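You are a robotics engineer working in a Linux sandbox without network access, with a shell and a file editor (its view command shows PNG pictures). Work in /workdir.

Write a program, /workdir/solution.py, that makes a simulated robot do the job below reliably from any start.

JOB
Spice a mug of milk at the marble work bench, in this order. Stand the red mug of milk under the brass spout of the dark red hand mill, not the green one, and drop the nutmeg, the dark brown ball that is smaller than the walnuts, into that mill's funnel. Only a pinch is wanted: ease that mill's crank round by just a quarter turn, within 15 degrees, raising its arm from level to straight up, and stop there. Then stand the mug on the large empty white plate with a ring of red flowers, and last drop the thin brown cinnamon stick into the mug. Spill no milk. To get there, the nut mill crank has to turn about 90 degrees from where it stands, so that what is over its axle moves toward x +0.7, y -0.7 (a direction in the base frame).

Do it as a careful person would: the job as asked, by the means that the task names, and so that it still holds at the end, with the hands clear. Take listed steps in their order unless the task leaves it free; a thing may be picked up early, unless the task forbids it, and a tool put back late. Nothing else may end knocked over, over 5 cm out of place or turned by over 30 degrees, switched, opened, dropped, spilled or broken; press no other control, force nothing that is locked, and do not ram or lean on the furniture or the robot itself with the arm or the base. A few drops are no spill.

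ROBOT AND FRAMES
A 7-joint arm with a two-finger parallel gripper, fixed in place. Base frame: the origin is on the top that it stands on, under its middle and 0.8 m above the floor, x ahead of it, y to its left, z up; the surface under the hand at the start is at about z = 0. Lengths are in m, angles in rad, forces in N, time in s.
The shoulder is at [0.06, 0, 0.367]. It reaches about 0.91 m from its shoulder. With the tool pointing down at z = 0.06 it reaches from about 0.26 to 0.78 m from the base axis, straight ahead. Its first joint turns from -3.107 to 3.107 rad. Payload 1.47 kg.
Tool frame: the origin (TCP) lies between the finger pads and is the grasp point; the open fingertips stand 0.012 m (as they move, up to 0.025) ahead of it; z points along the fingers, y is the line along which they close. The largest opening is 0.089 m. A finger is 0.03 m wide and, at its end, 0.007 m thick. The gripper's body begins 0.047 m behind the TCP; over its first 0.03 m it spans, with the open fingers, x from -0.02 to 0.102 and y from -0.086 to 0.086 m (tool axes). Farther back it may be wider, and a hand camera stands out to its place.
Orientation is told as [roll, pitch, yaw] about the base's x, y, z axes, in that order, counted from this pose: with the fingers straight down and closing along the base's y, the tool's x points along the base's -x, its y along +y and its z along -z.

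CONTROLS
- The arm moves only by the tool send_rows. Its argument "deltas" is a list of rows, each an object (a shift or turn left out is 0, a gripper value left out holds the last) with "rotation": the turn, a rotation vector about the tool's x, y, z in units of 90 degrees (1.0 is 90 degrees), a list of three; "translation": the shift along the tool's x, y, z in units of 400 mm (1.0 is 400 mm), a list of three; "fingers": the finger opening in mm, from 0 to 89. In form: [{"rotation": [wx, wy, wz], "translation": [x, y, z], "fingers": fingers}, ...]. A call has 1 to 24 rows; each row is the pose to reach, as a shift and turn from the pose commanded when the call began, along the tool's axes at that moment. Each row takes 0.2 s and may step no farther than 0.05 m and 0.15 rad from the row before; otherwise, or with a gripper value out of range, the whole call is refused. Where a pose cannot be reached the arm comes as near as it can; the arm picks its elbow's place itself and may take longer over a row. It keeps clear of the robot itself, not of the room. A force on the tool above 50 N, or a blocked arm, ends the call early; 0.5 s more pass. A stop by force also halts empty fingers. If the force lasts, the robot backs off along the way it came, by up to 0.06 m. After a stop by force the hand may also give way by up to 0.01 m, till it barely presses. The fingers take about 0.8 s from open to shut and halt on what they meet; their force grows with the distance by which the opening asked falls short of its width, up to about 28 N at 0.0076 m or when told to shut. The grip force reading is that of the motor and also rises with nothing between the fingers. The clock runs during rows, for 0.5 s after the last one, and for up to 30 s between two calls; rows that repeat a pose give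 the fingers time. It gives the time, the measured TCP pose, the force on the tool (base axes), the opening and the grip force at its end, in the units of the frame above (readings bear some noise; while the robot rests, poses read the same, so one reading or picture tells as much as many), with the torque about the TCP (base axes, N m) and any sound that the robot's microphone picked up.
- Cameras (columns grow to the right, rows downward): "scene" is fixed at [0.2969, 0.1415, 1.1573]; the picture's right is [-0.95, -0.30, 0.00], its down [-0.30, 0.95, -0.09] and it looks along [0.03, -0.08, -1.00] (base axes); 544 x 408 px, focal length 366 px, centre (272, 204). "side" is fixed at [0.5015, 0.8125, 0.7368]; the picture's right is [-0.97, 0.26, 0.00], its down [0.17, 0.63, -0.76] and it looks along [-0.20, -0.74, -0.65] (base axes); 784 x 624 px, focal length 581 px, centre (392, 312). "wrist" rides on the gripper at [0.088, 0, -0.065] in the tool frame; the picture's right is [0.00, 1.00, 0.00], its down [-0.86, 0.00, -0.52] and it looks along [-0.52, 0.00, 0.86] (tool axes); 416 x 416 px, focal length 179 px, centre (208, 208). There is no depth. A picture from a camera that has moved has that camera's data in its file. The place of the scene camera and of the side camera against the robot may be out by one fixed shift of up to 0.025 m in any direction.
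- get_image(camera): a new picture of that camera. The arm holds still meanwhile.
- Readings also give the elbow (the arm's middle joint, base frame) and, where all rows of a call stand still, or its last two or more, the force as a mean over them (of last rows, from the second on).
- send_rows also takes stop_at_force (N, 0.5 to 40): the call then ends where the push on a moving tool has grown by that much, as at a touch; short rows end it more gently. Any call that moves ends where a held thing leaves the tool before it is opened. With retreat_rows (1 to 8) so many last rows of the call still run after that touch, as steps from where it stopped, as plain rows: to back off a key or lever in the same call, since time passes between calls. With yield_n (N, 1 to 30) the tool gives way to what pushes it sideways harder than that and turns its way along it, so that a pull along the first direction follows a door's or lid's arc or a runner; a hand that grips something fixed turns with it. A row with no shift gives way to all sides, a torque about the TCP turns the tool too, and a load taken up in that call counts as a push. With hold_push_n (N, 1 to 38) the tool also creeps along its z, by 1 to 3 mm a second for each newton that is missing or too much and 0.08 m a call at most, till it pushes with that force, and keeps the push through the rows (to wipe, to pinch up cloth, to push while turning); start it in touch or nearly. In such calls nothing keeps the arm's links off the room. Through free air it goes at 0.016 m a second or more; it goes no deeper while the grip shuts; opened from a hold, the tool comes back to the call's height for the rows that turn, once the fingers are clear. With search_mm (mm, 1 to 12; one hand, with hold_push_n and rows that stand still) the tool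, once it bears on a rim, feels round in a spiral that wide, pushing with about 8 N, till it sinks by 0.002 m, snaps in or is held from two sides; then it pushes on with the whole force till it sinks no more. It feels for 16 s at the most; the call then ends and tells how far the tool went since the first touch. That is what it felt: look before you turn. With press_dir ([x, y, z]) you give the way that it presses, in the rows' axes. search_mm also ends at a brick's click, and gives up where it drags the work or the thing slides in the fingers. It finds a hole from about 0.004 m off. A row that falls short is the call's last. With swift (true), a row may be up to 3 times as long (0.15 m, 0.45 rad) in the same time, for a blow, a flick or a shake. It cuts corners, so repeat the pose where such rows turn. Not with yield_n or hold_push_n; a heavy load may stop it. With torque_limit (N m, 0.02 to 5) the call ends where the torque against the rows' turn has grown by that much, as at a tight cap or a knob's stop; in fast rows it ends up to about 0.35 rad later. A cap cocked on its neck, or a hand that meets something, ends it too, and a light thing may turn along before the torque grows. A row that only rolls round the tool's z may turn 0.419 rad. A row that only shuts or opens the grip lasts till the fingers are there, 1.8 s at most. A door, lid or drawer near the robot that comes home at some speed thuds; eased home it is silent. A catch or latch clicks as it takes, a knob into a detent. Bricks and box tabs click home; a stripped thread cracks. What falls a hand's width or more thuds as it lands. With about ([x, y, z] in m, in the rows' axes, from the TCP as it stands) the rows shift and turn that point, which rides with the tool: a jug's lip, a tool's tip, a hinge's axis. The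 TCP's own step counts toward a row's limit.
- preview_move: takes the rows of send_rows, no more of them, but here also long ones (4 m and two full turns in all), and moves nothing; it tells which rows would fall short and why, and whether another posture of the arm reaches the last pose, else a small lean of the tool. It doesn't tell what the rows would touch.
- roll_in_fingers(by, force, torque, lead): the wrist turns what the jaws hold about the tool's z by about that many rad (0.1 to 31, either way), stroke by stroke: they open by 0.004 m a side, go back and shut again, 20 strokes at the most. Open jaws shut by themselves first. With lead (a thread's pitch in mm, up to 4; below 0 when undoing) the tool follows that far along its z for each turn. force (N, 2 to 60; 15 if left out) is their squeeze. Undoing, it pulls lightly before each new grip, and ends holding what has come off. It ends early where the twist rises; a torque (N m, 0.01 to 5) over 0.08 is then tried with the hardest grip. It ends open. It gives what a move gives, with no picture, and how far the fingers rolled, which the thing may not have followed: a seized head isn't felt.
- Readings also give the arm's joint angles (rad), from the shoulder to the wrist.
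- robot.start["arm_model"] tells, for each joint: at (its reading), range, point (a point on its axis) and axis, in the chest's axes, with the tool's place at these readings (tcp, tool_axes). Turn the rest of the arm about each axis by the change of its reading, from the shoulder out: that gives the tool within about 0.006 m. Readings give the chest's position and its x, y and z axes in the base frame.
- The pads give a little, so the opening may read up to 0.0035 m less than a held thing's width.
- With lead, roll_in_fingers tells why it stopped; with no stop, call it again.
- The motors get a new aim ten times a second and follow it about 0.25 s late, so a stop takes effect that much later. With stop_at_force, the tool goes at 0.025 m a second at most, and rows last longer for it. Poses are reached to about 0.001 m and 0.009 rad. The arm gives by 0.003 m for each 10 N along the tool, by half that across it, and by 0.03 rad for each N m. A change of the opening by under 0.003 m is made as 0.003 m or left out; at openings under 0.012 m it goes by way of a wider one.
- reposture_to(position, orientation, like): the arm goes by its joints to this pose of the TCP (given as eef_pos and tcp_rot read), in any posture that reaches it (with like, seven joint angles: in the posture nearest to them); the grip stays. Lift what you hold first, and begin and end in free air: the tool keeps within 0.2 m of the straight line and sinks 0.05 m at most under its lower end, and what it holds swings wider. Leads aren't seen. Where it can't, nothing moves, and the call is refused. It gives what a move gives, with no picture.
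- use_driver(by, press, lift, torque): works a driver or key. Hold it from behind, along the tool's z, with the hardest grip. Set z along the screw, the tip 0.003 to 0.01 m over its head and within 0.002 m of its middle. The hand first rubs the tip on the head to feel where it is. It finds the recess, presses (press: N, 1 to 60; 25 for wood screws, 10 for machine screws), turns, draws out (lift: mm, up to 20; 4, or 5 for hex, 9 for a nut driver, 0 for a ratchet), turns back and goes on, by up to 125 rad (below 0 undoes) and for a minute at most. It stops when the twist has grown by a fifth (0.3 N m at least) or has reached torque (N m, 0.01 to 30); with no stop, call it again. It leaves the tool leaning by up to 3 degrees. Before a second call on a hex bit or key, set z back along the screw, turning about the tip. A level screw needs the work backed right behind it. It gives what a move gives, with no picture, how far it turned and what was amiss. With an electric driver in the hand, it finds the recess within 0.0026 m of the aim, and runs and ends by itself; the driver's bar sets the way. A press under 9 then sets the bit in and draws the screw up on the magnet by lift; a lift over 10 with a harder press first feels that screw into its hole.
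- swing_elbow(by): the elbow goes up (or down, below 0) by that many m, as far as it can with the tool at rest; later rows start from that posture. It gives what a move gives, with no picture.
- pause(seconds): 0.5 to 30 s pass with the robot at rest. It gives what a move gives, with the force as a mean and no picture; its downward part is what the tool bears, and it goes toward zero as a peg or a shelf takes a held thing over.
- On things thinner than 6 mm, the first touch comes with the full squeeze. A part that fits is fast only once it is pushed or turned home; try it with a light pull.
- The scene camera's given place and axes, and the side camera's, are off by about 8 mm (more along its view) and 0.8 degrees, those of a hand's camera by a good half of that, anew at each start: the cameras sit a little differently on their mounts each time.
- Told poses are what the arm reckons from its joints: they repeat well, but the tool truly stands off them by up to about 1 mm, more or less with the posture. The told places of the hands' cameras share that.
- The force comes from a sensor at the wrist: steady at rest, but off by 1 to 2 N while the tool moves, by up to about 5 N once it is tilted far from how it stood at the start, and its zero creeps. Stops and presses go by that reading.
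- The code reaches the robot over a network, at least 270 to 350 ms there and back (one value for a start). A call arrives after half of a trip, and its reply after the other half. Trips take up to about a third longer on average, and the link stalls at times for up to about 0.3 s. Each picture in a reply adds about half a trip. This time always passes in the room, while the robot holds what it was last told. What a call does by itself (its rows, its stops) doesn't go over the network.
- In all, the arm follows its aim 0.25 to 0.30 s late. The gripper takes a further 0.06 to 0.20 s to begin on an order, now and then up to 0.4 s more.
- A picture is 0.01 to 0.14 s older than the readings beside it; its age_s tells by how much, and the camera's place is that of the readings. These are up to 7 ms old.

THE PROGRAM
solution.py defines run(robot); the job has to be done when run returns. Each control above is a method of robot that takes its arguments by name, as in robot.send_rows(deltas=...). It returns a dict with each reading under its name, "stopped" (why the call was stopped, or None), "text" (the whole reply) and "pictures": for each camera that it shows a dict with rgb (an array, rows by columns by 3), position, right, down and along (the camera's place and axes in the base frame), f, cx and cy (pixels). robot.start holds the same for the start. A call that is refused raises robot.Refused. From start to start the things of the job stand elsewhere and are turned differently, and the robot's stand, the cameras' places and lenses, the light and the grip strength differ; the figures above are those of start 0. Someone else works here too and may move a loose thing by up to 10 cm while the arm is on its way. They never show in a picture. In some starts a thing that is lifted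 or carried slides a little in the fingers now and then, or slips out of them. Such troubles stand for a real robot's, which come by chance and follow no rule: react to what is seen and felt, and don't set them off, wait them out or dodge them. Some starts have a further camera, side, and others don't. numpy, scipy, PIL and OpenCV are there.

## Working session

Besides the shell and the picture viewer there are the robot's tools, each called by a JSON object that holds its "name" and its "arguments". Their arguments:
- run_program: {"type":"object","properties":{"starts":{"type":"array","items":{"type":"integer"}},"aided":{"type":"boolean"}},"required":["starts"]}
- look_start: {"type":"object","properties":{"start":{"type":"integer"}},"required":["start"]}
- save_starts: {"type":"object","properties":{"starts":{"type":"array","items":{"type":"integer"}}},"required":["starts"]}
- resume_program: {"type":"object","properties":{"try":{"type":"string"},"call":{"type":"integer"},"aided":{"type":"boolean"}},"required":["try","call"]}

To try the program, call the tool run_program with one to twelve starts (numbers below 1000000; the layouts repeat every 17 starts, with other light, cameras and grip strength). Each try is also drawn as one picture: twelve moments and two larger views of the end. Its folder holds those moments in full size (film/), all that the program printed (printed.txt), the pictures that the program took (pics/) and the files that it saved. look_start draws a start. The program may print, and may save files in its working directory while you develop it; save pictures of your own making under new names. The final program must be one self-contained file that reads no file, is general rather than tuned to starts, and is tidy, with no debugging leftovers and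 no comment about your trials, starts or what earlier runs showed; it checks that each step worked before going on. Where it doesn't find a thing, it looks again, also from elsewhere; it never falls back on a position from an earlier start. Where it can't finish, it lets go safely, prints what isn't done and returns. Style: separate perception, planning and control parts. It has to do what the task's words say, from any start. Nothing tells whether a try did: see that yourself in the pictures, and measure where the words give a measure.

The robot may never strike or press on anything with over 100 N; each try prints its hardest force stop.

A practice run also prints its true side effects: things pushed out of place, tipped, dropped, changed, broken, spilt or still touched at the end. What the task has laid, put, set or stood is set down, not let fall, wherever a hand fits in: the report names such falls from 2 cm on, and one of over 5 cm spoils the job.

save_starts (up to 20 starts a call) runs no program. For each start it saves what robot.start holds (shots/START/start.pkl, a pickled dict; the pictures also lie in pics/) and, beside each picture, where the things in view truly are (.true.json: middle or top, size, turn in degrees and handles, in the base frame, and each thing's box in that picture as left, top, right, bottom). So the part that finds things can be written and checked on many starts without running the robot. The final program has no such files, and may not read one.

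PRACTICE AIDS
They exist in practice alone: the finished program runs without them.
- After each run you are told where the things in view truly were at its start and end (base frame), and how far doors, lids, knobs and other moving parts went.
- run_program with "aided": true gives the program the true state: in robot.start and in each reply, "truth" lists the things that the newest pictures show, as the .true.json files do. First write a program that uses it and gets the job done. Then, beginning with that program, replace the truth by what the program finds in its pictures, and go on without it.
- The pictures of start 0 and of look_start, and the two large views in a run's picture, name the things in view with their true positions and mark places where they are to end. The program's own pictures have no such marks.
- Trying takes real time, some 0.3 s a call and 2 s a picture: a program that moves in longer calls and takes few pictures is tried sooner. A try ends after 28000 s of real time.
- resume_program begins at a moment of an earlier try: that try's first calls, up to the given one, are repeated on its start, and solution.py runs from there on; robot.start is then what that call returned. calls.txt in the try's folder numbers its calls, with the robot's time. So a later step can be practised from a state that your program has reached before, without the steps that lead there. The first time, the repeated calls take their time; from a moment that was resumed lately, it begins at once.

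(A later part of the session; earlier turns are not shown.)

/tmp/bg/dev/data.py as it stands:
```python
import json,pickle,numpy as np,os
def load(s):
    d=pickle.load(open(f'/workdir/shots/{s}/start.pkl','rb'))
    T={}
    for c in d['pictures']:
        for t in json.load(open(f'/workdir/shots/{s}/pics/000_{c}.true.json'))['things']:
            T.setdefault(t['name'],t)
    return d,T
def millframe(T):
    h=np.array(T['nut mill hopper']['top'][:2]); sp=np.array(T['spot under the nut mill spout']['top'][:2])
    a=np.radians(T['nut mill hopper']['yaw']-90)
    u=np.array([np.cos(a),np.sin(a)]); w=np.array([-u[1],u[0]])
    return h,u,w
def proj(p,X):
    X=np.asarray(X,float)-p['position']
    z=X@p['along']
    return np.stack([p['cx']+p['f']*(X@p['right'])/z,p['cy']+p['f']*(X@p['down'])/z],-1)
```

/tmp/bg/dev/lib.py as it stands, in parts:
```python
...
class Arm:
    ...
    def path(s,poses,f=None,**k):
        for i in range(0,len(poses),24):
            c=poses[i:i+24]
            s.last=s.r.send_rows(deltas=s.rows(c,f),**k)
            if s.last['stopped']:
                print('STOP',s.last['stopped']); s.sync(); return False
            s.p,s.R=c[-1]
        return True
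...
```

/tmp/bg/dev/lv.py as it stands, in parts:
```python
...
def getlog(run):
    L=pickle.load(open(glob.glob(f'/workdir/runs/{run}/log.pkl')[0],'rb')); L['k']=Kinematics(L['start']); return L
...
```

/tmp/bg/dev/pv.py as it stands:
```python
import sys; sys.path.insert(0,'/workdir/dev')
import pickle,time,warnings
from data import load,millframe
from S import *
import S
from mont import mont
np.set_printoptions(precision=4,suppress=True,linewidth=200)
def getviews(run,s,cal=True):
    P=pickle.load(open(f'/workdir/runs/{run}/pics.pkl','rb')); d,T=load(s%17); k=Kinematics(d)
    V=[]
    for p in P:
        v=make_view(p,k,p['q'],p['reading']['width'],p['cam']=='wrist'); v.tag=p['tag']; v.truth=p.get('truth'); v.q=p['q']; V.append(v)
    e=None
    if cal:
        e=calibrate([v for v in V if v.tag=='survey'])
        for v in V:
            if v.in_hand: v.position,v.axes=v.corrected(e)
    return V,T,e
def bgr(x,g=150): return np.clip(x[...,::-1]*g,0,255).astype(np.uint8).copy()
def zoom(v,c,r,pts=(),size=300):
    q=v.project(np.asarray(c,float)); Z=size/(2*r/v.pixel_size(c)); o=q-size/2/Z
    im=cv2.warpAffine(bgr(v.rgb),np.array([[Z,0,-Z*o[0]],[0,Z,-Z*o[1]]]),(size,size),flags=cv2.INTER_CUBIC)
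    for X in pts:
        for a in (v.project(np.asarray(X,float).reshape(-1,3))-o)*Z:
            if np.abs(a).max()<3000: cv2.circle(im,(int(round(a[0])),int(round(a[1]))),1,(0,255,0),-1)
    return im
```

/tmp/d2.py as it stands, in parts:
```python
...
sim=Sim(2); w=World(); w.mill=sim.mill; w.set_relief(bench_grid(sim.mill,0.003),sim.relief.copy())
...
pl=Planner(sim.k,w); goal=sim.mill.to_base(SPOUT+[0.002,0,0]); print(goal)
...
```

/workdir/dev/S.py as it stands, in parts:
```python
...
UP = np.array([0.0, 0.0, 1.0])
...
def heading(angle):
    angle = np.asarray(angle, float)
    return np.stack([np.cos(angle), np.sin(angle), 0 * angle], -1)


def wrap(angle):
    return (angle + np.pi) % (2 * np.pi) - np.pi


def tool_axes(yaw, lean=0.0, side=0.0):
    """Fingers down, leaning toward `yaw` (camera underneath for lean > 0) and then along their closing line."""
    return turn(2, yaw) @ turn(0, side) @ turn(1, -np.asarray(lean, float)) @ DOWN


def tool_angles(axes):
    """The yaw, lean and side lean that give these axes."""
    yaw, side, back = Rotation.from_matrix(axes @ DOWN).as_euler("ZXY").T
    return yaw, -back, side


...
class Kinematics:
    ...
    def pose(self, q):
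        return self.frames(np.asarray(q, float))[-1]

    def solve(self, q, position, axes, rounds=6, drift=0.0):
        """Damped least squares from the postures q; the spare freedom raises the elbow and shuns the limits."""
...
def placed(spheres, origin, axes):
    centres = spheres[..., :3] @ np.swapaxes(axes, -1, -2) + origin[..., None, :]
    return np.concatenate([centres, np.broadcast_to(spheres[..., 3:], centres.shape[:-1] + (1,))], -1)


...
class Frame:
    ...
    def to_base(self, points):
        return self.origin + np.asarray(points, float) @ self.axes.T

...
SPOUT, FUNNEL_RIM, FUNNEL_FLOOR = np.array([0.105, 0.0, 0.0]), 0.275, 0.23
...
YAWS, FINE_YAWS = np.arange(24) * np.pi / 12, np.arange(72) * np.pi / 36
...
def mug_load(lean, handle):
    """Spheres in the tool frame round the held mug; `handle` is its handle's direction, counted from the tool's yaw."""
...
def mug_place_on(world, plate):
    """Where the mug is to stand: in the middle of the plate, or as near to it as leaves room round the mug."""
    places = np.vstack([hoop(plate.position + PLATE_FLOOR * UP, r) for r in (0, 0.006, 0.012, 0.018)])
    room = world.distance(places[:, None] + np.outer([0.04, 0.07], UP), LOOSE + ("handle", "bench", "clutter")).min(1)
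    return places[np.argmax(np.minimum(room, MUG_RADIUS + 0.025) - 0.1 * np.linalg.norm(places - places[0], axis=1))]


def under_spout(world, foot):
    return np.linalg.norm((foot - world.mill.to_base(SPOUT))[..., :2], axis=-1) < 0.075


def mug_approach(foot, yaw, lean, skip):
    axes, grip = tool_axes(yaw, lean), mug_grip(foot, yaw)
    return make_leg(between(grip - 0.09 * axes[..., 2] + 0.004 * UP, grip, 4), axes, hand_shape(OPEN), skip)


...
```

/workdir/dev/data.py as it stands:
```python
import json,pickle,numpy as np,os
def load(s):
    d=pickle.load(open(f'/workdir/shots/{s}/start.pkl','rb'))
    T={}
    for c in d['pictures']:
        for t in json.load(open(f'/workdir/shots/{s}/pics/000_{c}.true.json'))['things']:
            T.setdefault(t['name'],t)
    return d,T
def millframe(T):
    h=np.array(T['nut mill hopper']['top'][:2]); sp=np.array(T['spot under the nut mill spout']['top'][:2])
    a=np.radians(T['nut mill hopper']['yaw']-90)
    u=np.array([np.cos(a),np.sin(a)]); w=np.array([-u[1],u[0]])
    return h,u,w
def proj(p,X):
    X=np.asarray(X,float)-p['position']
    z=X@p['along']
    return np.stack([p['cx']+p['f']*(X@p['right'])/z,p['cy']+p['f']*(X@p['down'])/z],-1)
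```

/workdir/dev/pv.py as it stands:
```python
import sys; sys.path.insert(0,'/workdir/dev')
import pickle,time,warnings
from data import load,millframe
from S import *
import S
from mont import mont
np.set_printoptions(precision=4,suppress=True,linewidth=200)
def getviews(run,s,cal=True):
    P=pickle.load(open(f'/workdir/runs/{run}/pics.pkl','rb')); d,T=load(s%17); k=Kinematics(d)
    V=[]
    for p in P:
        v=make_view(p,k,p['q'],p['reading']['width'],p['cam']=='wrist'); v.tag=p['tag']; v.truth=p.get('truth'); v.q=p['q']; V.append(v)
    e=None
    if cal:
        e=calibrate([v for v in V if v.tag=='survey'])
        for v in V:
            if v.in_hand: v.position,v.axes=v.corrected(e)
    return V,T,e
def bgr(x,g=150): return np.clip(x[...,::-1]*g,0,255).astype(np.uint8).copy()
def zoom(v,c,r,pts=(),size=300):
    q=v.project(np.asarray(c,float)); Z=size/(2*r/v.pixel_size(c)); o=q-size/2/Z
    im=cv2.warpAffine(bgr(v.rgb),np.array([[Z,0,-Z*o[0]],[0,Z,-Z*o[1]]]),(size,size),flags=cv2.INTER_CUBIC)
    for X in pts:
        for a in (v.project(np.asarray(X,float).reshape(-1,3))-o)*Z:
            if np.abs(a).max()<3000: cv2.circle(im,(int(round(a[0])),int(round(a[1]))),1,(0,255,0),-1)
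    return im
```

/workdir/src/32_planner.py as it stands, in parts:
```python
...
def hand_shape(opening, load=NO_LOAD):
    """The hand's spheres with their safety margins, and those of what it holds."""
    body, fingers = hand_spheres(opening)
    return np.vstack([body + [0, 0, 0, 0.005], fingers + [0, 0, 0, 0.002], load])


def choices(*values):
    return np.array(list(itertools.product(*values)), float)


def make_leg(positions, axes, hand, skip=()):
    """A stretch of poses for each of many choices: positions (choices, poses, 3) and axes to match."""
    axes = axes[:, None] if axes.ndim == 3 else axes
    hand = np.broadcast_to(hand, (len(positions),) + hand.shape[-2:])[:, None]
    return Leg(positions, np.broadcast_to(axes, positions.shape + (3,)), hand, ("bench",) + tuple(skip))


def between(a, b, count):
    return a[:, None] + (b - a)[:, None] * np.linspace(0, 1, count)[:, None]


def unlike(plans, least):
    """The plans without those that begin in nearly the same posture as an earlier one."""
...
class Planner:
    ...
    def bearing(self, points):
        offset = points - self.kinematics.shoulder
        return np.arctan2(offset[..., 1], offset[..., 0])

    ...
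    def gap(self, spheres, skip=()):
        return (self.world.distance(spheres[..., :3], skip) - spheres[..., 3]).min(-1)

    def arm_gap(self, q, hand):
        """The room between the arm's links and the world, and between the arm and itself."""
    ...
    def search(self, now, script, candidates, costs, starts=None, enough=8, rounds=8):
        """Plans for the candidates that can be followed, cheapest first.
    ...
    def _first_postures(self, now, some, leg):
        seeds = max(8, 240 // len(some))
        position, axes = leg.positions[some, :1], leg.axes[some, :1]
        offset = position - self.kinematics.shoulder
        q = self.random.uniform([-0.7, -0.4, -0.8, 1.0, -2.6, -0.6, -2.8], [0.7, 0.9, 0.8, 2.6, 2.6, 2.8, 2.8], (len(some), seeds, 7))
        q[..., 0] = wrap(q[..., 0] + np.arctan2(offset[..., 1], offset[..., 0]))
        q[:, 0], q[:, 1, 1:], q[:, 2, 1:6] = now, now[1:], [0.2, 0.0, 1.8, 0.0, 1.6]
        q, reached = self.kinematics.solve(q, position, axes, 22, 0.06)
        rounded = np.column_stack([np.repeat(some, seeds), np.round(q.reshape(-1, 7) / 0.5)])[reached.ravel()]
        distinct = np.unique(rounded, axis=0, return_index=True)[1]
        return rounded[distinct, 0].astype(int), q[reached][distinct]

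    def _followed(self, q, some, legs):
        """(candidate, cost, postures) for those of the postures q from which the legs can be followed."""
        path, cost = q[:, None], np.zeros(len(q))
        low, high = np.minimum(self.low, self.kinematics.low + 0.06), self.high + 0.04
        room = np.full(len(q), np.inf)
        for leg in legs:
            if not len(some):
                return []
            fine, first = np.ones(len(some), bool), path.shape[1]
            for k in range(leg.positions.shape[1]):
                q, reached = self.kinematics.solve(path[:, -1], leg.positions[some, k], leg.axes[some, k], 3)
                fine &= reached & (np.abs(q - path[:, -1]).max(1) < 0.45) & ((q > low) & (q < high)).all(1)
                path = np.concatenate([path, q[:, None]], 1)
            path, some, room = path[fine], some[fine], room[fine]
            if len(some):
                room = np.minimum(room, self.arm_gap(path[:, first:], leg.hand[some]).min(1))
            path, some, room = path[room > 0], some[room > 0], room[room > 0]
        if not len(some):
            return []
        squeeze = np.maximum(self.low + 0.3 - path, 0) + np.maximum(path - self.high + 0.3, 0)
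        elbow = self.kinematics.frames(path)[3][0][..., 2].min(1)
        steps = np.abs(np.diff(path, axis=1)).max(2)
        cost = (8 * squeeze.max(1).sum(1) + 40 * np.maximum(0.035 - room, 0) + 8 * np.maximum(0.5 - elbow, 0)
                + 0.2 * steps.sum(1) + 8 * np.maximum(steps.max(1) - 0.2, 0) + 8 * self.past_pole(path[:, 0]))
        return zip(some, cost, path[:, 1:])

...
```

```bash
cd /workdir; export OMP_NUM_THREADS=1 OPENBLAS_NUM_THREADS=1; cat > /tmp/ik.py <<'E'
import sys; sys.path.insert(0,'/workdir/dev')
from lv import *
np.set_printoptions(precision=2,suppress=True,linewidth=220)
for d in sorted(glob.glob('/workdir/runs/009_*')):
    L=getlog(d.split('/')[-1]); K=L['k']; q=None; last=None; n=0
    for i,c in enumerate(L['calls']):
        r=c.get('reply',{})
        if 'joint angles' not in r: continue
        real=np.array(r['joint angles'])
        if c['name']=='reposture_to':
            if q is not None and np.abs(last-q0).max()>1: print(d[-2:],i,n,'from',q0,'to',last,'err',q-last)
            q=real.copy(); q0=real.copy(); n=0
        elif c['name']=='send_rows' and q is not None:
            p,R=K.pose(last)
            for row in c['args']['deltas']:
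                q,_=K.solve(q,p+R@np.array(row['translation'])*0.4,R@Rotation.from_rotvec(np.array(row['rotation'])*np.pi/2).as_matrix(),3)
            q,_=K.solve(q,*K.pose(real),3); n+=1
        last=real
E
python3 /tmp/ik.py | head -70
```

```text
34 52 19 from [ 0.06  0.81  0.62  1.71 -0.73  1.6  -0.13] to [-0.4   0.38  0.38  2.36 -1.78  0.72 -0.65] err [-0.03  0.    0.03  0.   -0.    0.01 -0.  ]
34 94 7 from [-1.34 -0.26  0.88  2.61 -1.99  0.21  0.79] to [-1.54  0.15  1.1   1.96 -0.46  0.85 -0.97] err [-0.01  0.    0.01 -0.   -0.    0.    0.  ]
34 162 9 from [-0.88  0.48  1.04  2.53  2.58 -0.75 -2.5 ] to [ 0.69  0.6   0.75  2.1   1.93 -1.11 -0.64] err [ 0. -0. -0. -0.  0.  0. -0.]
35 51 19 from [ 0.47  0.81  0.21  1.53 -0.41  1.58 -0.21] to [ 0.2   0.33 -0.06  2.41 -1.5   0.69 -0.6 ] err [-0. -0.  0. -0. -0.  0.  0.]
37 89 27 from [-0.64  0.48  0.48  2.24  0.61  0.93  0.65] to [-0.32  0.4   0.33  2.32 -1.65  0.75 -0.67] err [-0.03  0.    0.04  0.   -0.01  0.01 -0.  ]
37 123 7 from [-0.55 -0.17  0.01  2.61 -2.28  0.23  0.87] to [-0.63 -0.07  0.09  2.26 -0.29  0.41 -1.11] err [ 0.  0. -0. -0. -0.  0.  0.]
37 174 25 from [-0.65  0.4   0.58  2.39 -1.92  0.74 -0.68] to [ 0.43  0.82  0.99  2.02 -1.33  1.55 -0.4 ] err [-0.01  0.01  0.01 -0.   -0.01  0.01  0.  ]
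37 194 10 from [-0.29  0.49  1.03  2.52  2.57 -0.76 -2.53] to [ 0.67  0.34  0.66  2.39  1.69 -0.7  -0.86] err [ 0.02 -0.01 -0.02 -0.    0.01  0.01 -0.  ]
38 63 25 from [-0.07  0.81  0.76  1.85 -0.21  1.41  0.57] to [-0.3   0.6   0.5   2.05 -1.43  1.04 -0.71] err [-0.03  0.01  0.03 -0.   -0.01  0.02  0.  ]
39 113 12 from [-0.11  0.15  0.69  2.55 -0.35  0.61 -0.44] to [-0.51  0.19  0.22  1.86 -0.42  0.69  0.75] err [ 0.01 -0.   -0.01  0.    0.   -0.   -0.  ]
39 128 7 from [-0.99 -0.19  0.46  2.59 -2.33  0.18  0.99] to [-1.08 -0.09  0.53  2.27 -0.22  0.41 -1.15] err [-0.05 -0.    0.05  0.    0.01 -0.   -0.01]
39 186 29 from [ 0.02  0.48  0.06  2.15 -1.27  0.84 -0.71] to [ 0.23  0.6   0.57  2.06 -2.68  0.25 -0.78] err [ 0.01 -0.   -0.01 -0.   -0.01 -0.    0.01]
39 205 9 from [ 0.24  0.46  0.99  2.39  2.48 -0.68 -1.16] to [ 0.72  0.72  0.52  2.06  1.   -0.83 -0.7 ] err [ 0.01 -0.   -0.01  0.   -0.    0.    0.01]
41 57 22 from [ 0.17  0.9  -0.09  1.36  0.13  1.67  0.05] to [ 0.33  0.34 -0.29  2.41 -1.65  0.56 -0.59] err [ 0.02  0.   -0.02 -0.    0.   -0.01  0.  ]
41 119 11 from [-1.23  0.32  1.18  2.59  2.62 -0.57 -0.89] to [-0.84  0.89  1.26  1.13  1.96 -1.25 -2.37] err [-0.    0.01  0.02  0.   -0.02 -0.01  0.01]
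41 136 7 from [-1.01 -0.19  0.48  2.59 -2.34  0.18  1.01] to [-1.1  -0.1   0.55  2.28 -0.19  0.4  -1.17] err [-0.04 -0.    0.04  0.    0.01 -0.   -0.01]
44 119 11 from [-1.09  0.57  1.19  2.41  2.38 -0.71 -0.18] to [-1.05  0.94  1.45  1.27  1.87 -1.29 -2.37] err [-0.    0.02  0.03  0.   -0.03 -0.02  0.01]
44 135 7 from [-2.61  0.7   1.89  2.75 -2.17  0.64  0.24] to [-2.29  0.63  1.81  2.22 -1.14  0.77 -0.65] err [ 0.01  0.01  0.   -0.   -0.01  0.01  0.01]
44 205 9 from [-1.48 -0.08  2.    2.66  0.09  0.75 -0.1 ] to [-0.76  0.79  1.29  2.27 -0.24  0.67 -1.45] err [ 0. -0. -0.  0.  0. -0. -0.]
45 49 19 from [ 0.7   0.81 -0.21  1.54 -0.16  1.51 -0.39] to [ 0.61  0.5  -0.67  2.27 -1.81  0.28 -0.52] err [ 0.05  0.02 -0.06 -0.    0.   -0.03  0.02]
46 133 11 from [-0.79  0.69  1.33  2.5   2.28 -0.81 -1.82] to [-0.97  0.74  1.29  1.43  2.05 -1.16 -2.23] err [ 0.   -0.01 -0.01 -0.    0.01  0.01 -0.01]
46 158 7 from [-0.12 -0.31 -0.07  2.89 -2.04  0.72  0.93] to [-0.22 -0.21 -0.22  2.36 -0.62  0.58 -0.73] err [-0.  0.  0.  0.  0. -0. -0.]
46 213 27 from [-1.    0.61  1.1   2.47 -1.86  1.12 -0.67] to [-0.3   0.91  0.92  2.06 -2.66 -0.05 -1.64] err [-0.    0.    0.    0.    0.02  0.   -0.02]
47 48 17 from [-2.19 -0.89  2.45  1.67  0.06  1.39 -0.7 ] to [-2.02 -0.89  1.91  2.54 -0.76 -0.14 -1.13] err [-0.    0.   -0.   -0.   -0.03  0.    0.03]
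47 69 12 from [-1.57  0.35  1.1   2.5   2.66 -0.52  0.51] to [-0.91  0.92  1.33  1.19  1.83 -1.36 -2.11] err [-0.02  0.07  0.11  0.01 -0.11 -0.07  0.02]
47 83 7 from [-0.91  0.4   0.7   2.87  0.72 -1.26  1.33] to [-1.11  0.35  0.83  1.68  2.37 -0.84 -0.73] err [ 0. -0. -0. -0.  0.  0. -0.]
47 156 5 from [-0.39  0.23 -0.06  2.57 -2.63 -0.56  0.54] to [ 0.2   0.87  0.5   2.29 -0.35 -1.   -0.36] err [-0.03  0.01  0.04  0.    0.01  0.01 -0.04]
47 163 5 from [ 0.2   0.62  0.62  1.92 -0.31  0.38 -0.37] to [ 0.12  0.91  0.6   2.29 -0.32 -0.98 -0.46] err [-0.01  0.    0.01  0.    0.    0.   -0.01]
48 64 27 from [ 0.33  0.79  0.56  1.72 -0.24  1.53  0.33] to [-0.19  0.33  0.12  2.39 -1.63  0.69 -0.61] err [-0.04  0.    0.04  0.   -0.01  0.01 -0.  ]
48 106 7 from [-0.76 -0.21  0.3   2.78 -2.44  0.56  1.17] to [-0.88 -0.1   0.27  2.28 -0.39  0.46 -1.05] err [-0.03 -0.    0.03  0.    0.01 -0.   -0.  ]
48 179 5 from [ 0.41  0.18 -0.57  2.58 -2.62 -0.51  0.78] to [ 0.75  0.63 -0.01  2.4  -0.34 -0.94  0.05] err [ 0.03  0.   -0.04 -0.   -0.01 -0.01  0.03]
49 54 21 from [-2.07 -0.89  2.27  1.8   0.6   1.63 -0.3 ] to [-1.75 -0.86  1.94  2.62 -0.34 -0.05 -1.41] err [ 0.   -0.    0.01  0.    0.04 -0.   -0.03]
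49 107 11 from [-1.22  0.58  1.46  2.63  2.36 -0.64  1.97] to [-0.85  0.92  1.32  1.13  1.91 -1.28  0.78] err [-0.01  0.02  0.03  0.   -0.03 -0.01  0.01]
49 127 8 from [-1.37 -0.26  0.92  2.61 -2.06  0.21  0.85] to [-1.6   0.17  1.17  1.96 -0.48  0.85 -0.97] err [-0.  0.  0. -0. -0.  0.  0.]
49 214 9 from [-0.27  0.32  0.94  2.45 -0.24  0.81  0.46] to [ 0.33  0.2   0.64  2.38 -1.4   0.48  1.93] err [-0.03  0.    0.03 -0.   -0.01  0.01  0.  ]
```

```bash
cd /workdir; export OMP_NUM_THREADS=1 OPENBLAS_NUM_THREADS=1; cat > src/36_winding.py <<'E'
# ---------------------------------------------------------------- planning: a way for the mug where there is little room

TIGHT_LEANS, TIGHT_SHIFT, TREE_STEP = (0.64, 0.72, 0.58), 0.008, 0.02
# A pose of the upright mug's grip is kept as (bearing, yaw counted from the bearing, distance from the shoulder, height).
POLAR_LOW, POLAR_HIGH, POLAR_SCALE = np.array([[-np.pi, -np.pi, 0.25, 0.09], [np.pi, np.pi, 0.55, 0.24], [0.35, 0.13, 1, 1]])


def to_polar(planner, positions, yaws):
    bearings, offsets = planner.bearing(positions), positions - planner.kinematics.shoulder
    return np.column_stack([bearings, yaws - bearings, np.hypot(offsets[:, 0], offsets[:, 1]), positions[:, 2]])


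def from_polar(planner, poses, lean):
    places = planner.kinematics.shoulder * [1, 1, 0] + poses[:, 2:3] * heading(poses[:, 0]) + poses[:, 3:] * UP
    return places, tool_axes(poses[:, 0] + poses[:, 1], lean)


def polar_offset(a, b):
    return np.concatenate([wrap(b[..., :2] - a[..., :2]), b[..., 2:] - a[..., 2:]], -1) * POLAR_SCALE


def grow_trees(planner, postures, hands, lean, ends, rounds=150):
    """Grow a random tree of poses from each posture toward its own end pose. Yields (index, poses, last posture)."""
    position, axes = planner.kinematics.pose(postures)
    poses, parents = to_polar(planner, position, tool_angles(axes)[0]), np.full(len(postures), -1)
    roots, random = np.arange(len(postures)), planner.random
    for _ in range(rounds):
        root = random.integers(len(ends), size=(80, 1))
        homing = random.random(root.shape) < 0.35
        aims = np.where(homing, ends[root[:, 0]], random.uniform(POLAR_LOW, POLAR_HIGH, (80, 4)))
        own = [np.flatnonzero(roots == r) for r in root]
        tips = np.array([o[np.argmin(np.linalg.norm(polar_offset(poses[o], aim), axis=1) * random.uniform(1, 1.5, len(o)))]
                         for o, aim in zip(own, aims)])
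        for _ in range(10):
            offset = polar_offset(poses[tips], aims)
            new = poses[tips] + offset / POLAR_SCALE / np.maximum(1, np.linalg.norm(offset, axis=1, keepdims=True) / TREE_STEP)
            q, fine = planner.step(postures[tips], *from_polar(planner, new, lean))
            left = [np.linalg.norm(polar_offset(new, p[roots[tips]]), axis=1) for p in (poses, ends)]
            hand = hands[roots[tips]]
            room = np.minimum(planner.arm_gap(q, hand), planner.gap(placed(hand, *from_polar(planner, new, lean)), ("bench", "mug", "handle")))
            fine &= (room > np.minimum(0.06 * np.minimum(*left), 0.012)) & (np.abs(offset).max(1) > 1e-6)
            added = len(poses) + np.arange(fine.sum())
            poses, postures = np.vstack([poses, new[fine]]), np.vstack([postures, q[fine]])
            roots, parents = np.append(roots, roots[tips[fine]]), np.append(parents, tips[fine])
            tips, aims = added, aims[fine]
            for tip in added[left[1][fine] < 1e-6]:
                way = [tip]
                for _ in poses:
                    if parents[way[-1]] < 0:
                        break
                    way.append(parents[way[-1]])
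                yield roots[tip], poses[way[::-1]], postures[tip]
            if not len(tips):
                break
E
python3 - <<'E'
def sub(f,a,b):
    s=open(f).read(); assert s.count(a)==1,(f,a,s.count(a)); open(f,'w').write(s.replace(a,b))
sub('src/32_planner.py','''        low, high = np.minimum(self.low, self.kinematics.low + 0.06), self.high + 0.04
''','')
sub('src/32_planner.py','''                q, reached = self.kinematics.solve(path[:, -1], leg.positions[some, k], leg.axes[some, k], 3)
                fine &= reached & (np.abs(q - path[:, -1]).max(1) < 0.45) & ((q > low) & (q < high)).all(1)
''','''                q, reached = self.step(path[:, -1], leg.positions[some, k], leg.axes[some, k])
                fine &= reached
''')
sub('src/32_planner.py','''    def _followed(self''','''    def step(self, before, position, axes):
        """The postures in which a row from the postures `before` ends, and whether that goes smoothly and within the limits."""
        q, reached = self.kinematics.solve(before, position, axes, 3)
        return q, reached & (np.abs(q - before).max(1) < 0.45) & ((q > self.low - 0.06) & (q < self.high + 0.04)).all(1)

    def _followed(self''')
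E
cat dev/build.py; python3 dev/build.py; cat > /tmp/e5.py <<'E'
exec(open('/tmp/d2.py').read().split('for lean in')[0])
K=pl.kinematics; rs=pl.random
g10=sim.mill.to_base(SPOUT+[0.010,0,0]); mug=sim.things['mug']; pg=mug_place_on(w,sim.things['plate'])
def ends(foot,lean,handle=None,rep=4):
    c=choices(np.tile(FINE_YAWS,rep))
    if handle is not None: c=c[np.abs(np.cos(c[:,0]-handle))>0.6]
    def script(c):
        a=mug_approach(foot,c[:,0],lean,skip+('plate',)); g=a.positions[:,-1]
        return [a,make_leg(between(g,g+(0.014 if under_spout(w,foot) else 0.036)*UP,2),a.axes[:,0],hand_shape(0.076),skip+('plate',))]
    return unlike(pl.search(now,script,c,0*c[:,0],enough=300),0.25)
for lean in (0.64,0.72,0.58):
  for name in ('in','out'):
    t=time.time(); A=ends(g10,lean); B=ends(mug.position,lean,mug.yaw,1) if name=='in' else ends(pg,lean,None,2)
    print(name,lean,len(A),len(B),sorted(set(int(np.degrees(wrap(a.choice[0]))) for a in A)),round(time.time()-t,1))
    if not A: continue
    i,j=rs.integers(min(len(A),16),size=40),rs.integers(len(B),size=40)
    Q=np.array([A[a].postures[-1] for a in i]); E=to_polar(pl,np.array([B[b].legs[1].positions[-1] for b in j]),np.array([B[b].choice[0] for b in j]))
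    H=np.array([hand_shape(0.076,mug_load(lean,mug.yaw-B[b].choice[0] if name=='in' else -0.6)) for b in j])
    for n,(r,poses,q) in enumerate(grow_trees(pl,Q,H,lean,E)):
        print('   %.1f'%(time.time()-t),r,len(poses),'zmax %.2f rmax %.2f'%(poses[:,3].max(),poses[:,2].max()),np.degrees(wrap(np.array([A[i[r]].choice[0],B[j[r]].choice[0]]))).round(),Q[r].round(1),q.round(1))
        if n>5: break
    print('  t',time.time()-t)
E
timeout 500 python3 /tmp/e5.py | tail -n +7
```

```text
import glob,sys
HEAD='''import numpy as np
import cv2
from scipy import ndimage, optimize
from scipy.spatial.transform import Rotation
'''
DOG='''

_run=run
def run(robot):
    import threading,os,sys
    def bark():
        print('WATCHDOG'); sys.stdout.flush(); os._exit(3)
    dog=threading.Timer(LIMIT,bark); dog.daemon=True; dog.start()
    try: _run(robot)
    finally: dog.cancel()
'''
def source(skip=()):
    fs=[f for f in sorted(glob.glob('/workdir/src/[0-9]*.py')) if not any(s in f for s in skip)]
    s='\n\n'.join(open(f).read() for f in fs)
    return s if any('00_' in f for f in fs) else HEAD+'\n\n'+s
if __name__=='__main__':
    open('/workdir/dev/S.py','w').write(source())
    if len(sys.argv)>1:
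        open('/workdir/solution.py','w').write(source()+('' if sys.argv[1]=='final' else '\n\n'+open(sys.argv[1]).read()+DOG))
in 0.64 7 13 [-69, -55, 24] 0.3
  t 3.863215208053589
out 0.64 7 14 [-69, -65, -60, -55, 24] 0.3
  t 3.9052181243896484
in 0.72 6 12 [-60, 24] 0.2
  t 4.000635385513306
out 0.72 8 14 [-60, -55, 24] 0.3
  t 3.9909420013427734
in 0.58 4 15 [-60, -55, 20] 0.2
  t 3.869065999984741
out 0.58 5 15 [-60, 20, 24] 0.3
  t 4.558838129043579
```

```bash
cd /workdir; export OMP_NUM_THREADS=1 OPENBLAS_NUM_THREADS=1; cat > /tmp/e6.py <<'E'
exec(open('/tmp/e5.py').read().split('for lean in (0.64')[0])
lean=0.64
A=ends(g10,lean)
for a in A:
    h=hand_shape(0.076,mug_load(lean,-0.6)); q=a.postures[-1]; p,R=K.pose(q)
    print(round(a.cost,1),np.degrees(a.choice).round(),q.round(2),pl.arm_gap(q,h).round(3),pl.gap(placed(h,p,R),('bench',)+skip).round(3),to_polar(pl,p[None],a.choice[:1]))
src=open('/workdir/src/36_winding.py').read()+"\n    global DBG; DBG=(poses,postures,roots)\n"
exec(src)
B=ends(mug.position,lean,mug.yaw,1)
i,j=np.arange(len(A)).repeat(3),rs.integers(len(B),size=3*len(A))
Q=np.array([A[a].postures[-1] for a in i]); E=to_polar(pl,np.array([B[b].legs[1].positions[-1] for b in j]),np.array([B[b].choice[0] for b in j]))
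H=np.array([hand_shape(0.076,mug_load(lean,mug.yaw-B[b].choice[0])) for b in j])
print(len(list(grow_trees(pl,Q,H,lean,E))))
P,QQ,Rt=DBG
for r in range(len(Q)):
    m=Rt==r; print(r,m.sum(),P[m].min(0).round(2),P[m].max(0).round(2),E[r].round(2),np.linalg.norm(polar_offset(P[m],E[r]),axis=1).min().round(3))
E
timeout 500 python3 /tmp/e6.py | tail -n +7
```

```text
4.2 [290.] [-1.75 -0.87  2.38  2.68  2.52 -0.04  2.6 ] 0.032 0.009 [[-0.373  5.435  0.261  0.07 ]]
5.1 [25.] [ 1.09 -0.75 -2.03  2.7   2.47 -0.02 -0.86] 0.038 0.015 [[-0.401  0.838  0.261  0.07 ]]
6.4 [25.] [ 1.13 -0.62 -1.98  2.79  2.13  0.08 -0.38] 0.038 0.015 [[-0.401  0.838  0.261  0.07 ]]
6.5 [290.] [-1.8  -0.85  2.32  2.64  2.8  -0.06  2.23] 0.005 0.009 [[-0.373  5.435  0.261  0.07 ]]
7.6 [25.] [ 1.03 -0.85 -2.29  2.64 -2.91 -0.06 -2.07] 0.038 0.015 [[-0.401  0.838  0.261  0.07 ]]
8.0 [25.] [-0.65  0.73 -0.49  2.88 -1.23 -1.04  2.71] 0.038 0.015 [[-0.401  0.838  0.261  0.07 ]]
9.1 [305.] [ 1.58  0.95 -0.88  2.79  2.75  0.18  2.23] 0.019 0.012 [[-0.377  5.7    0.261  0.07 ]]
0
0 63 [-0.4  -0.9   0.26  0.07] [-0.26 -0.54  0.28  0.09] [ 3.07 -3.07  0.29  0.09] 1.032
1 73 [-0.39 -0.85  0.26  0.07] [-0.23 -0.55  0.29  0.09] [ 3.08 -2.56  0.28  0.09] 1.011
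2 84 [-0.39 -0.88  0.26  0.07] [-0.23 -0.57  0.28  0.09] [ 3.09 -2.04  0.28  0.09] 0.996
3 114 [-0.91  0.31  0.26  0.07] [-0.34  1.21  0.35  0.15] [ 3.09 -1.87  0.28  0.09] 0.883
4 84 [-0.64  0.29  0.26  0.07] [-0.34  0.95  0.3   0.09] [ 3.09 -1.95  0.28  0.09] 0.95
5 109 [-0.89  0.38  0.26  0.07] [-0.34  1.01  0.35  0.14] [ 3.09 -2.13  0.28  0.09] 0.878
6 94 [-0.82  0.18  0.26  0.07] [-0.34  0.95  0.32  0.1 ] [ 3.09 -1.95  0.28  0.09] 0.88
7 92 [-0.85  0.21  0.26  0.07] [-0.35  0.98  0.34  0.13] [ 3.08 -2.56  0.28  0.09] 0.901
8 77 [-0.72  0.47  0.26  0.07] [-0.34  0.96  0.3   0.1 ] [ 3.07 -3.07  0.29  0.09] 0.941
9 61 [-0.38 -0.85  0.26  0.07] [-0.25 -0.52  0.29  0.09] [ 3.09 -1.95  0.28  0.09] 0.996
10 74 [-0.38 -0.88  0.26  0.07] [-0.23 -0.52  0.29  0.09] [ 3.09 -1.87  0.28  0.09] 0.995
11 58 [-0.38 -0.9   0.26  0.07] [-0.24 -0.56  0.28  0.09] [ 3.07 -3.07  0.29  0.09] 1.033
12 85 [-0.85 -0.23  0.26  0.07] [-0.34  0.96  0.33  0.12] [ 3.09 -2.13  0.28  0.09] 0.869
13 490 [-3.01 -3.91  0.25  0.07] [-0.34  2.08  0.54  0.24] [ 3.08 -2.56  0.28  0.09] 0.129
14 86 [-0.95  0.24  0.26  0.07] [-0.35  0.98  0.36  0.15] [ 3.07 -3.07  0.29  0.09] 0.859
15 74 [-0.72  0.47  0.26  0.07] [-0.35  1.    0.3   0.12] [ 3.07 -3.07  0.29  0.09] 0.935
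16 70 [-0.71  0.5   0.26  0.07] [-0.35  1.03  0.3   0.1 ] [ 3.07 -3.07  0.29  0.09] 0.944
17 77 [-0.69  0.46  0.26  0.07] [-0.34  0.97  0.3   0.1 ] [ 3.09 -1.87  0.28  0.09] 0.928
18 64 [-0.43 -0.8   0.26  0.07] [-0.25 -0.22  0.28  0.1 ] [ 3.09 -1.95  0.28  0.09] 0.983
19 86 [-0.43 -0.9   0.26  0.07] [-0.24 -0.24  0.28  0.09] [ 3.09 -2.04  0.28  0.09] 0.985
20 86 [-0.43 -0.78  0.26  0.07] [-0.23 -0.22  0.29  0.09] [ 3.08 -2.56  0.28  0.09] 1.002
```

```bash
cd /workdir; export OMP_NUM_THREADS=1 OPENBLAS_NUM_THREADS=1; python3 - <<'E'
def sub(f,a,b):
    s=open(f).read(); assert s.count(a)==1,(f,a,s.count(a)); open(f,'w').write(s.replace(a,b))
f='src/36_winding.py'
sub(f,'''        root = random.integers(len(ends), size=(80, 1))
        homing = random.random(root.shape) < 0.35
        aims = np.where(homing, ends[root[:, 0]], random.uniform(POLAR_LOW, POLAR_HIGH, (80, 4)))
        own = [np.flatnonzero(roots == r) for r in root]
''','''        root, kind = random.integers(len(ends), size=200), random.random((200, 1))
        own = [np.flatnonzero(roots == r) for r in root]
        nearby = poses[[random.choice(o) for o in own]] + random.normal(0, 0.03, (200, 4)) / POLAR_SCALE
        nearby[:, 3] = np.maximum(nearby[:, 3], poses[root, 3])
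        aims = np.where(kind < 0.15, ends[root], np.where(kind < 0.4, random.uniform(POLAR_LOW, POLAR_HIGH, (200, 4)), nearby))
''')
sub(f,'np.minimum(0.06 * np.minimum(*left), 0.012)','np.minimum(0.03 * np.minimum(*left), 0.012)')
sub('src/32_planner.py','''        q[..., 0] = wrap(q[..., 0] + np.arctan2(offset[..., 1], offset[..., 0]))
''','''        q[..., 0] = wrap(q[..., 0] + np.arctan2(offset[..., 1], offset[..., 0]))
        q[:, 5::3, :3] += self.random.uniform([-1.3, -0.8, -1.4], [1.3, 0.2, 1.4], q[:, 5::3, :3].shape)
''')
E
python3 dev/build.py; time timeout 500 python3 /tmp/e6.py | tail -n +7
```

```text
4.2 [290.] [-1.75 -0.87  2.38  2.68  2.52 -0.04  2.6 ] 0.032 0.009 [[-0.373  5.435  0.261  0.07 ]]
5.1 [25.] [ 1.09 -0.75 -2.03  2.7   2.47 -0.02 -0.86] 0.038 0.015 [[-0.401  0.838  0.261  0.07 ]]
6.5 [290.] [-1.8  -0.85  2.32  2.64  2.8  -0.06  2.23] 0.005 0.009 [[-0.373  5.435  0.261  0.07 ]]
7.9 [25.] [-0.51  0.79 -0.58  2.87 -1.22 -1.14  2.76] 0.038 0.015 [[-0.401  0.838  0.261  0.07 ]]
8.1 [295.] [-1.54 -0.99  2.35  2.79  2.3   0.13  2.93] 0.037 0.01 [[-0.374  5.523  0.261  0.07 ]]
8.7 [25.] [ 0.84 -1.26 -1.83  2.95  1.16 -0.6   0.35] 0.013 0.015 [[-0.401  0.838  0.261  0.07 ]]
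14
0 547 [-0.79 -2.45  0.13  0.07] [ 1.07 -0.41  0.3   0.26] [ 3.07 -2.99  0.28  0.09] 0.714
1 836 [-1.99 -2.22  0.13  0.07] [1.2  1.03 0.53 0.29] [ 3.08 -2.56  0.28  0.09] 0.49
2 1088 [-0.69 -2.41  0.11  0.07] [3.16 3.67 0.54 0.29] [ 3.08 -2.64  0.28  0.09] 0.09
3 994 [-2.48  0.27  0.14  0.07] [-0.09  2.7   0.54  0.31] [ 3.09 -2.04  0.28  0.09] 0.451
4 1882 [-4.19 -0.75  0.13  0.07] [-0.2   4.03  0.56  0.33] [ 3.08 -2.3   0.28  0.09] 0.0
5 1652 [-2.62  0.28  0.2   0.07] [-0.25  3.14  0.58  0.31] [ 3.07 -2.99  0.28  0.09] 0.305
6 541 [-0.65 -1.72  0.14  0.07] [ 1.43 -0.14  0.43  0.32] [ 3.09 -2.21  0.28  0.09] 0.662
7 486 [-0.76 -1.58  0.13  0.07] [ 0.71 -0.38  0.29  0.22] [ 3.09 -2.04  0.28  0.09] 0.849
8 440 [-0.78 -1.9   0.14  0.07] [ 0.97 -0.43  0.31  0.25] [ 3.07 -3.07  0.29  0.09] 0.802
9 1205 [-4.39  0.41  0.09  0.07] [-0.17  5.8   0.55  0.29] [ 3.09 -2.21  0.28  0.09] 0.0
10 1449 [-4.45  0.41  0.15  0.07] [-0.22  5.62  0.55  0.31] [ 3.08 -2.56  0.28  0.09] 0.0
11 1365 [-4.42  0.39  0.12  0.07] [-0.03  5.78  0.54  0.26] [ 3.09 -2.21  0.28  0.09] 0.0
12 192 [-0.55 -0.88  0.21  0.07] [-0.21 -0.48  0.29  0.11] [ 3.09 -1.95  0.28  0.09] 0.943
13 185 [-0.57 -0.87  0.22  0.07] [-0.2  -0.53  0.29  0.11] [ 3.09 -1.95  0.28  0.09] 0.935
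14 720 [-1.85 -2.48  0.11  0.07] [ 1.09 -0.53  0.35  0.3 ] [ 3.09 -1.95  0.28  0.09] 0.499
15 2536 [-4.28 -0.78  0.12  0.07] [1.71 5.78 0.59 0.29] [ 3.07 -3.07  0.29  0.09] 0.0
16 2313 [-4.43 -1.39  0.14  0.07] [-0.34  6.16  0.6   0.3 ] [ 3.07 -2.99  0.28  0.09] 0.0
17 1082 [-2.39 -0.01  0.13  0.07] [0.31 2.72 0.54 0.35] [ 3.08 -2.56  0.28  0.09] 0.443
real	0m11.851s
user	0m11.620s
sys	0m0.127s
```

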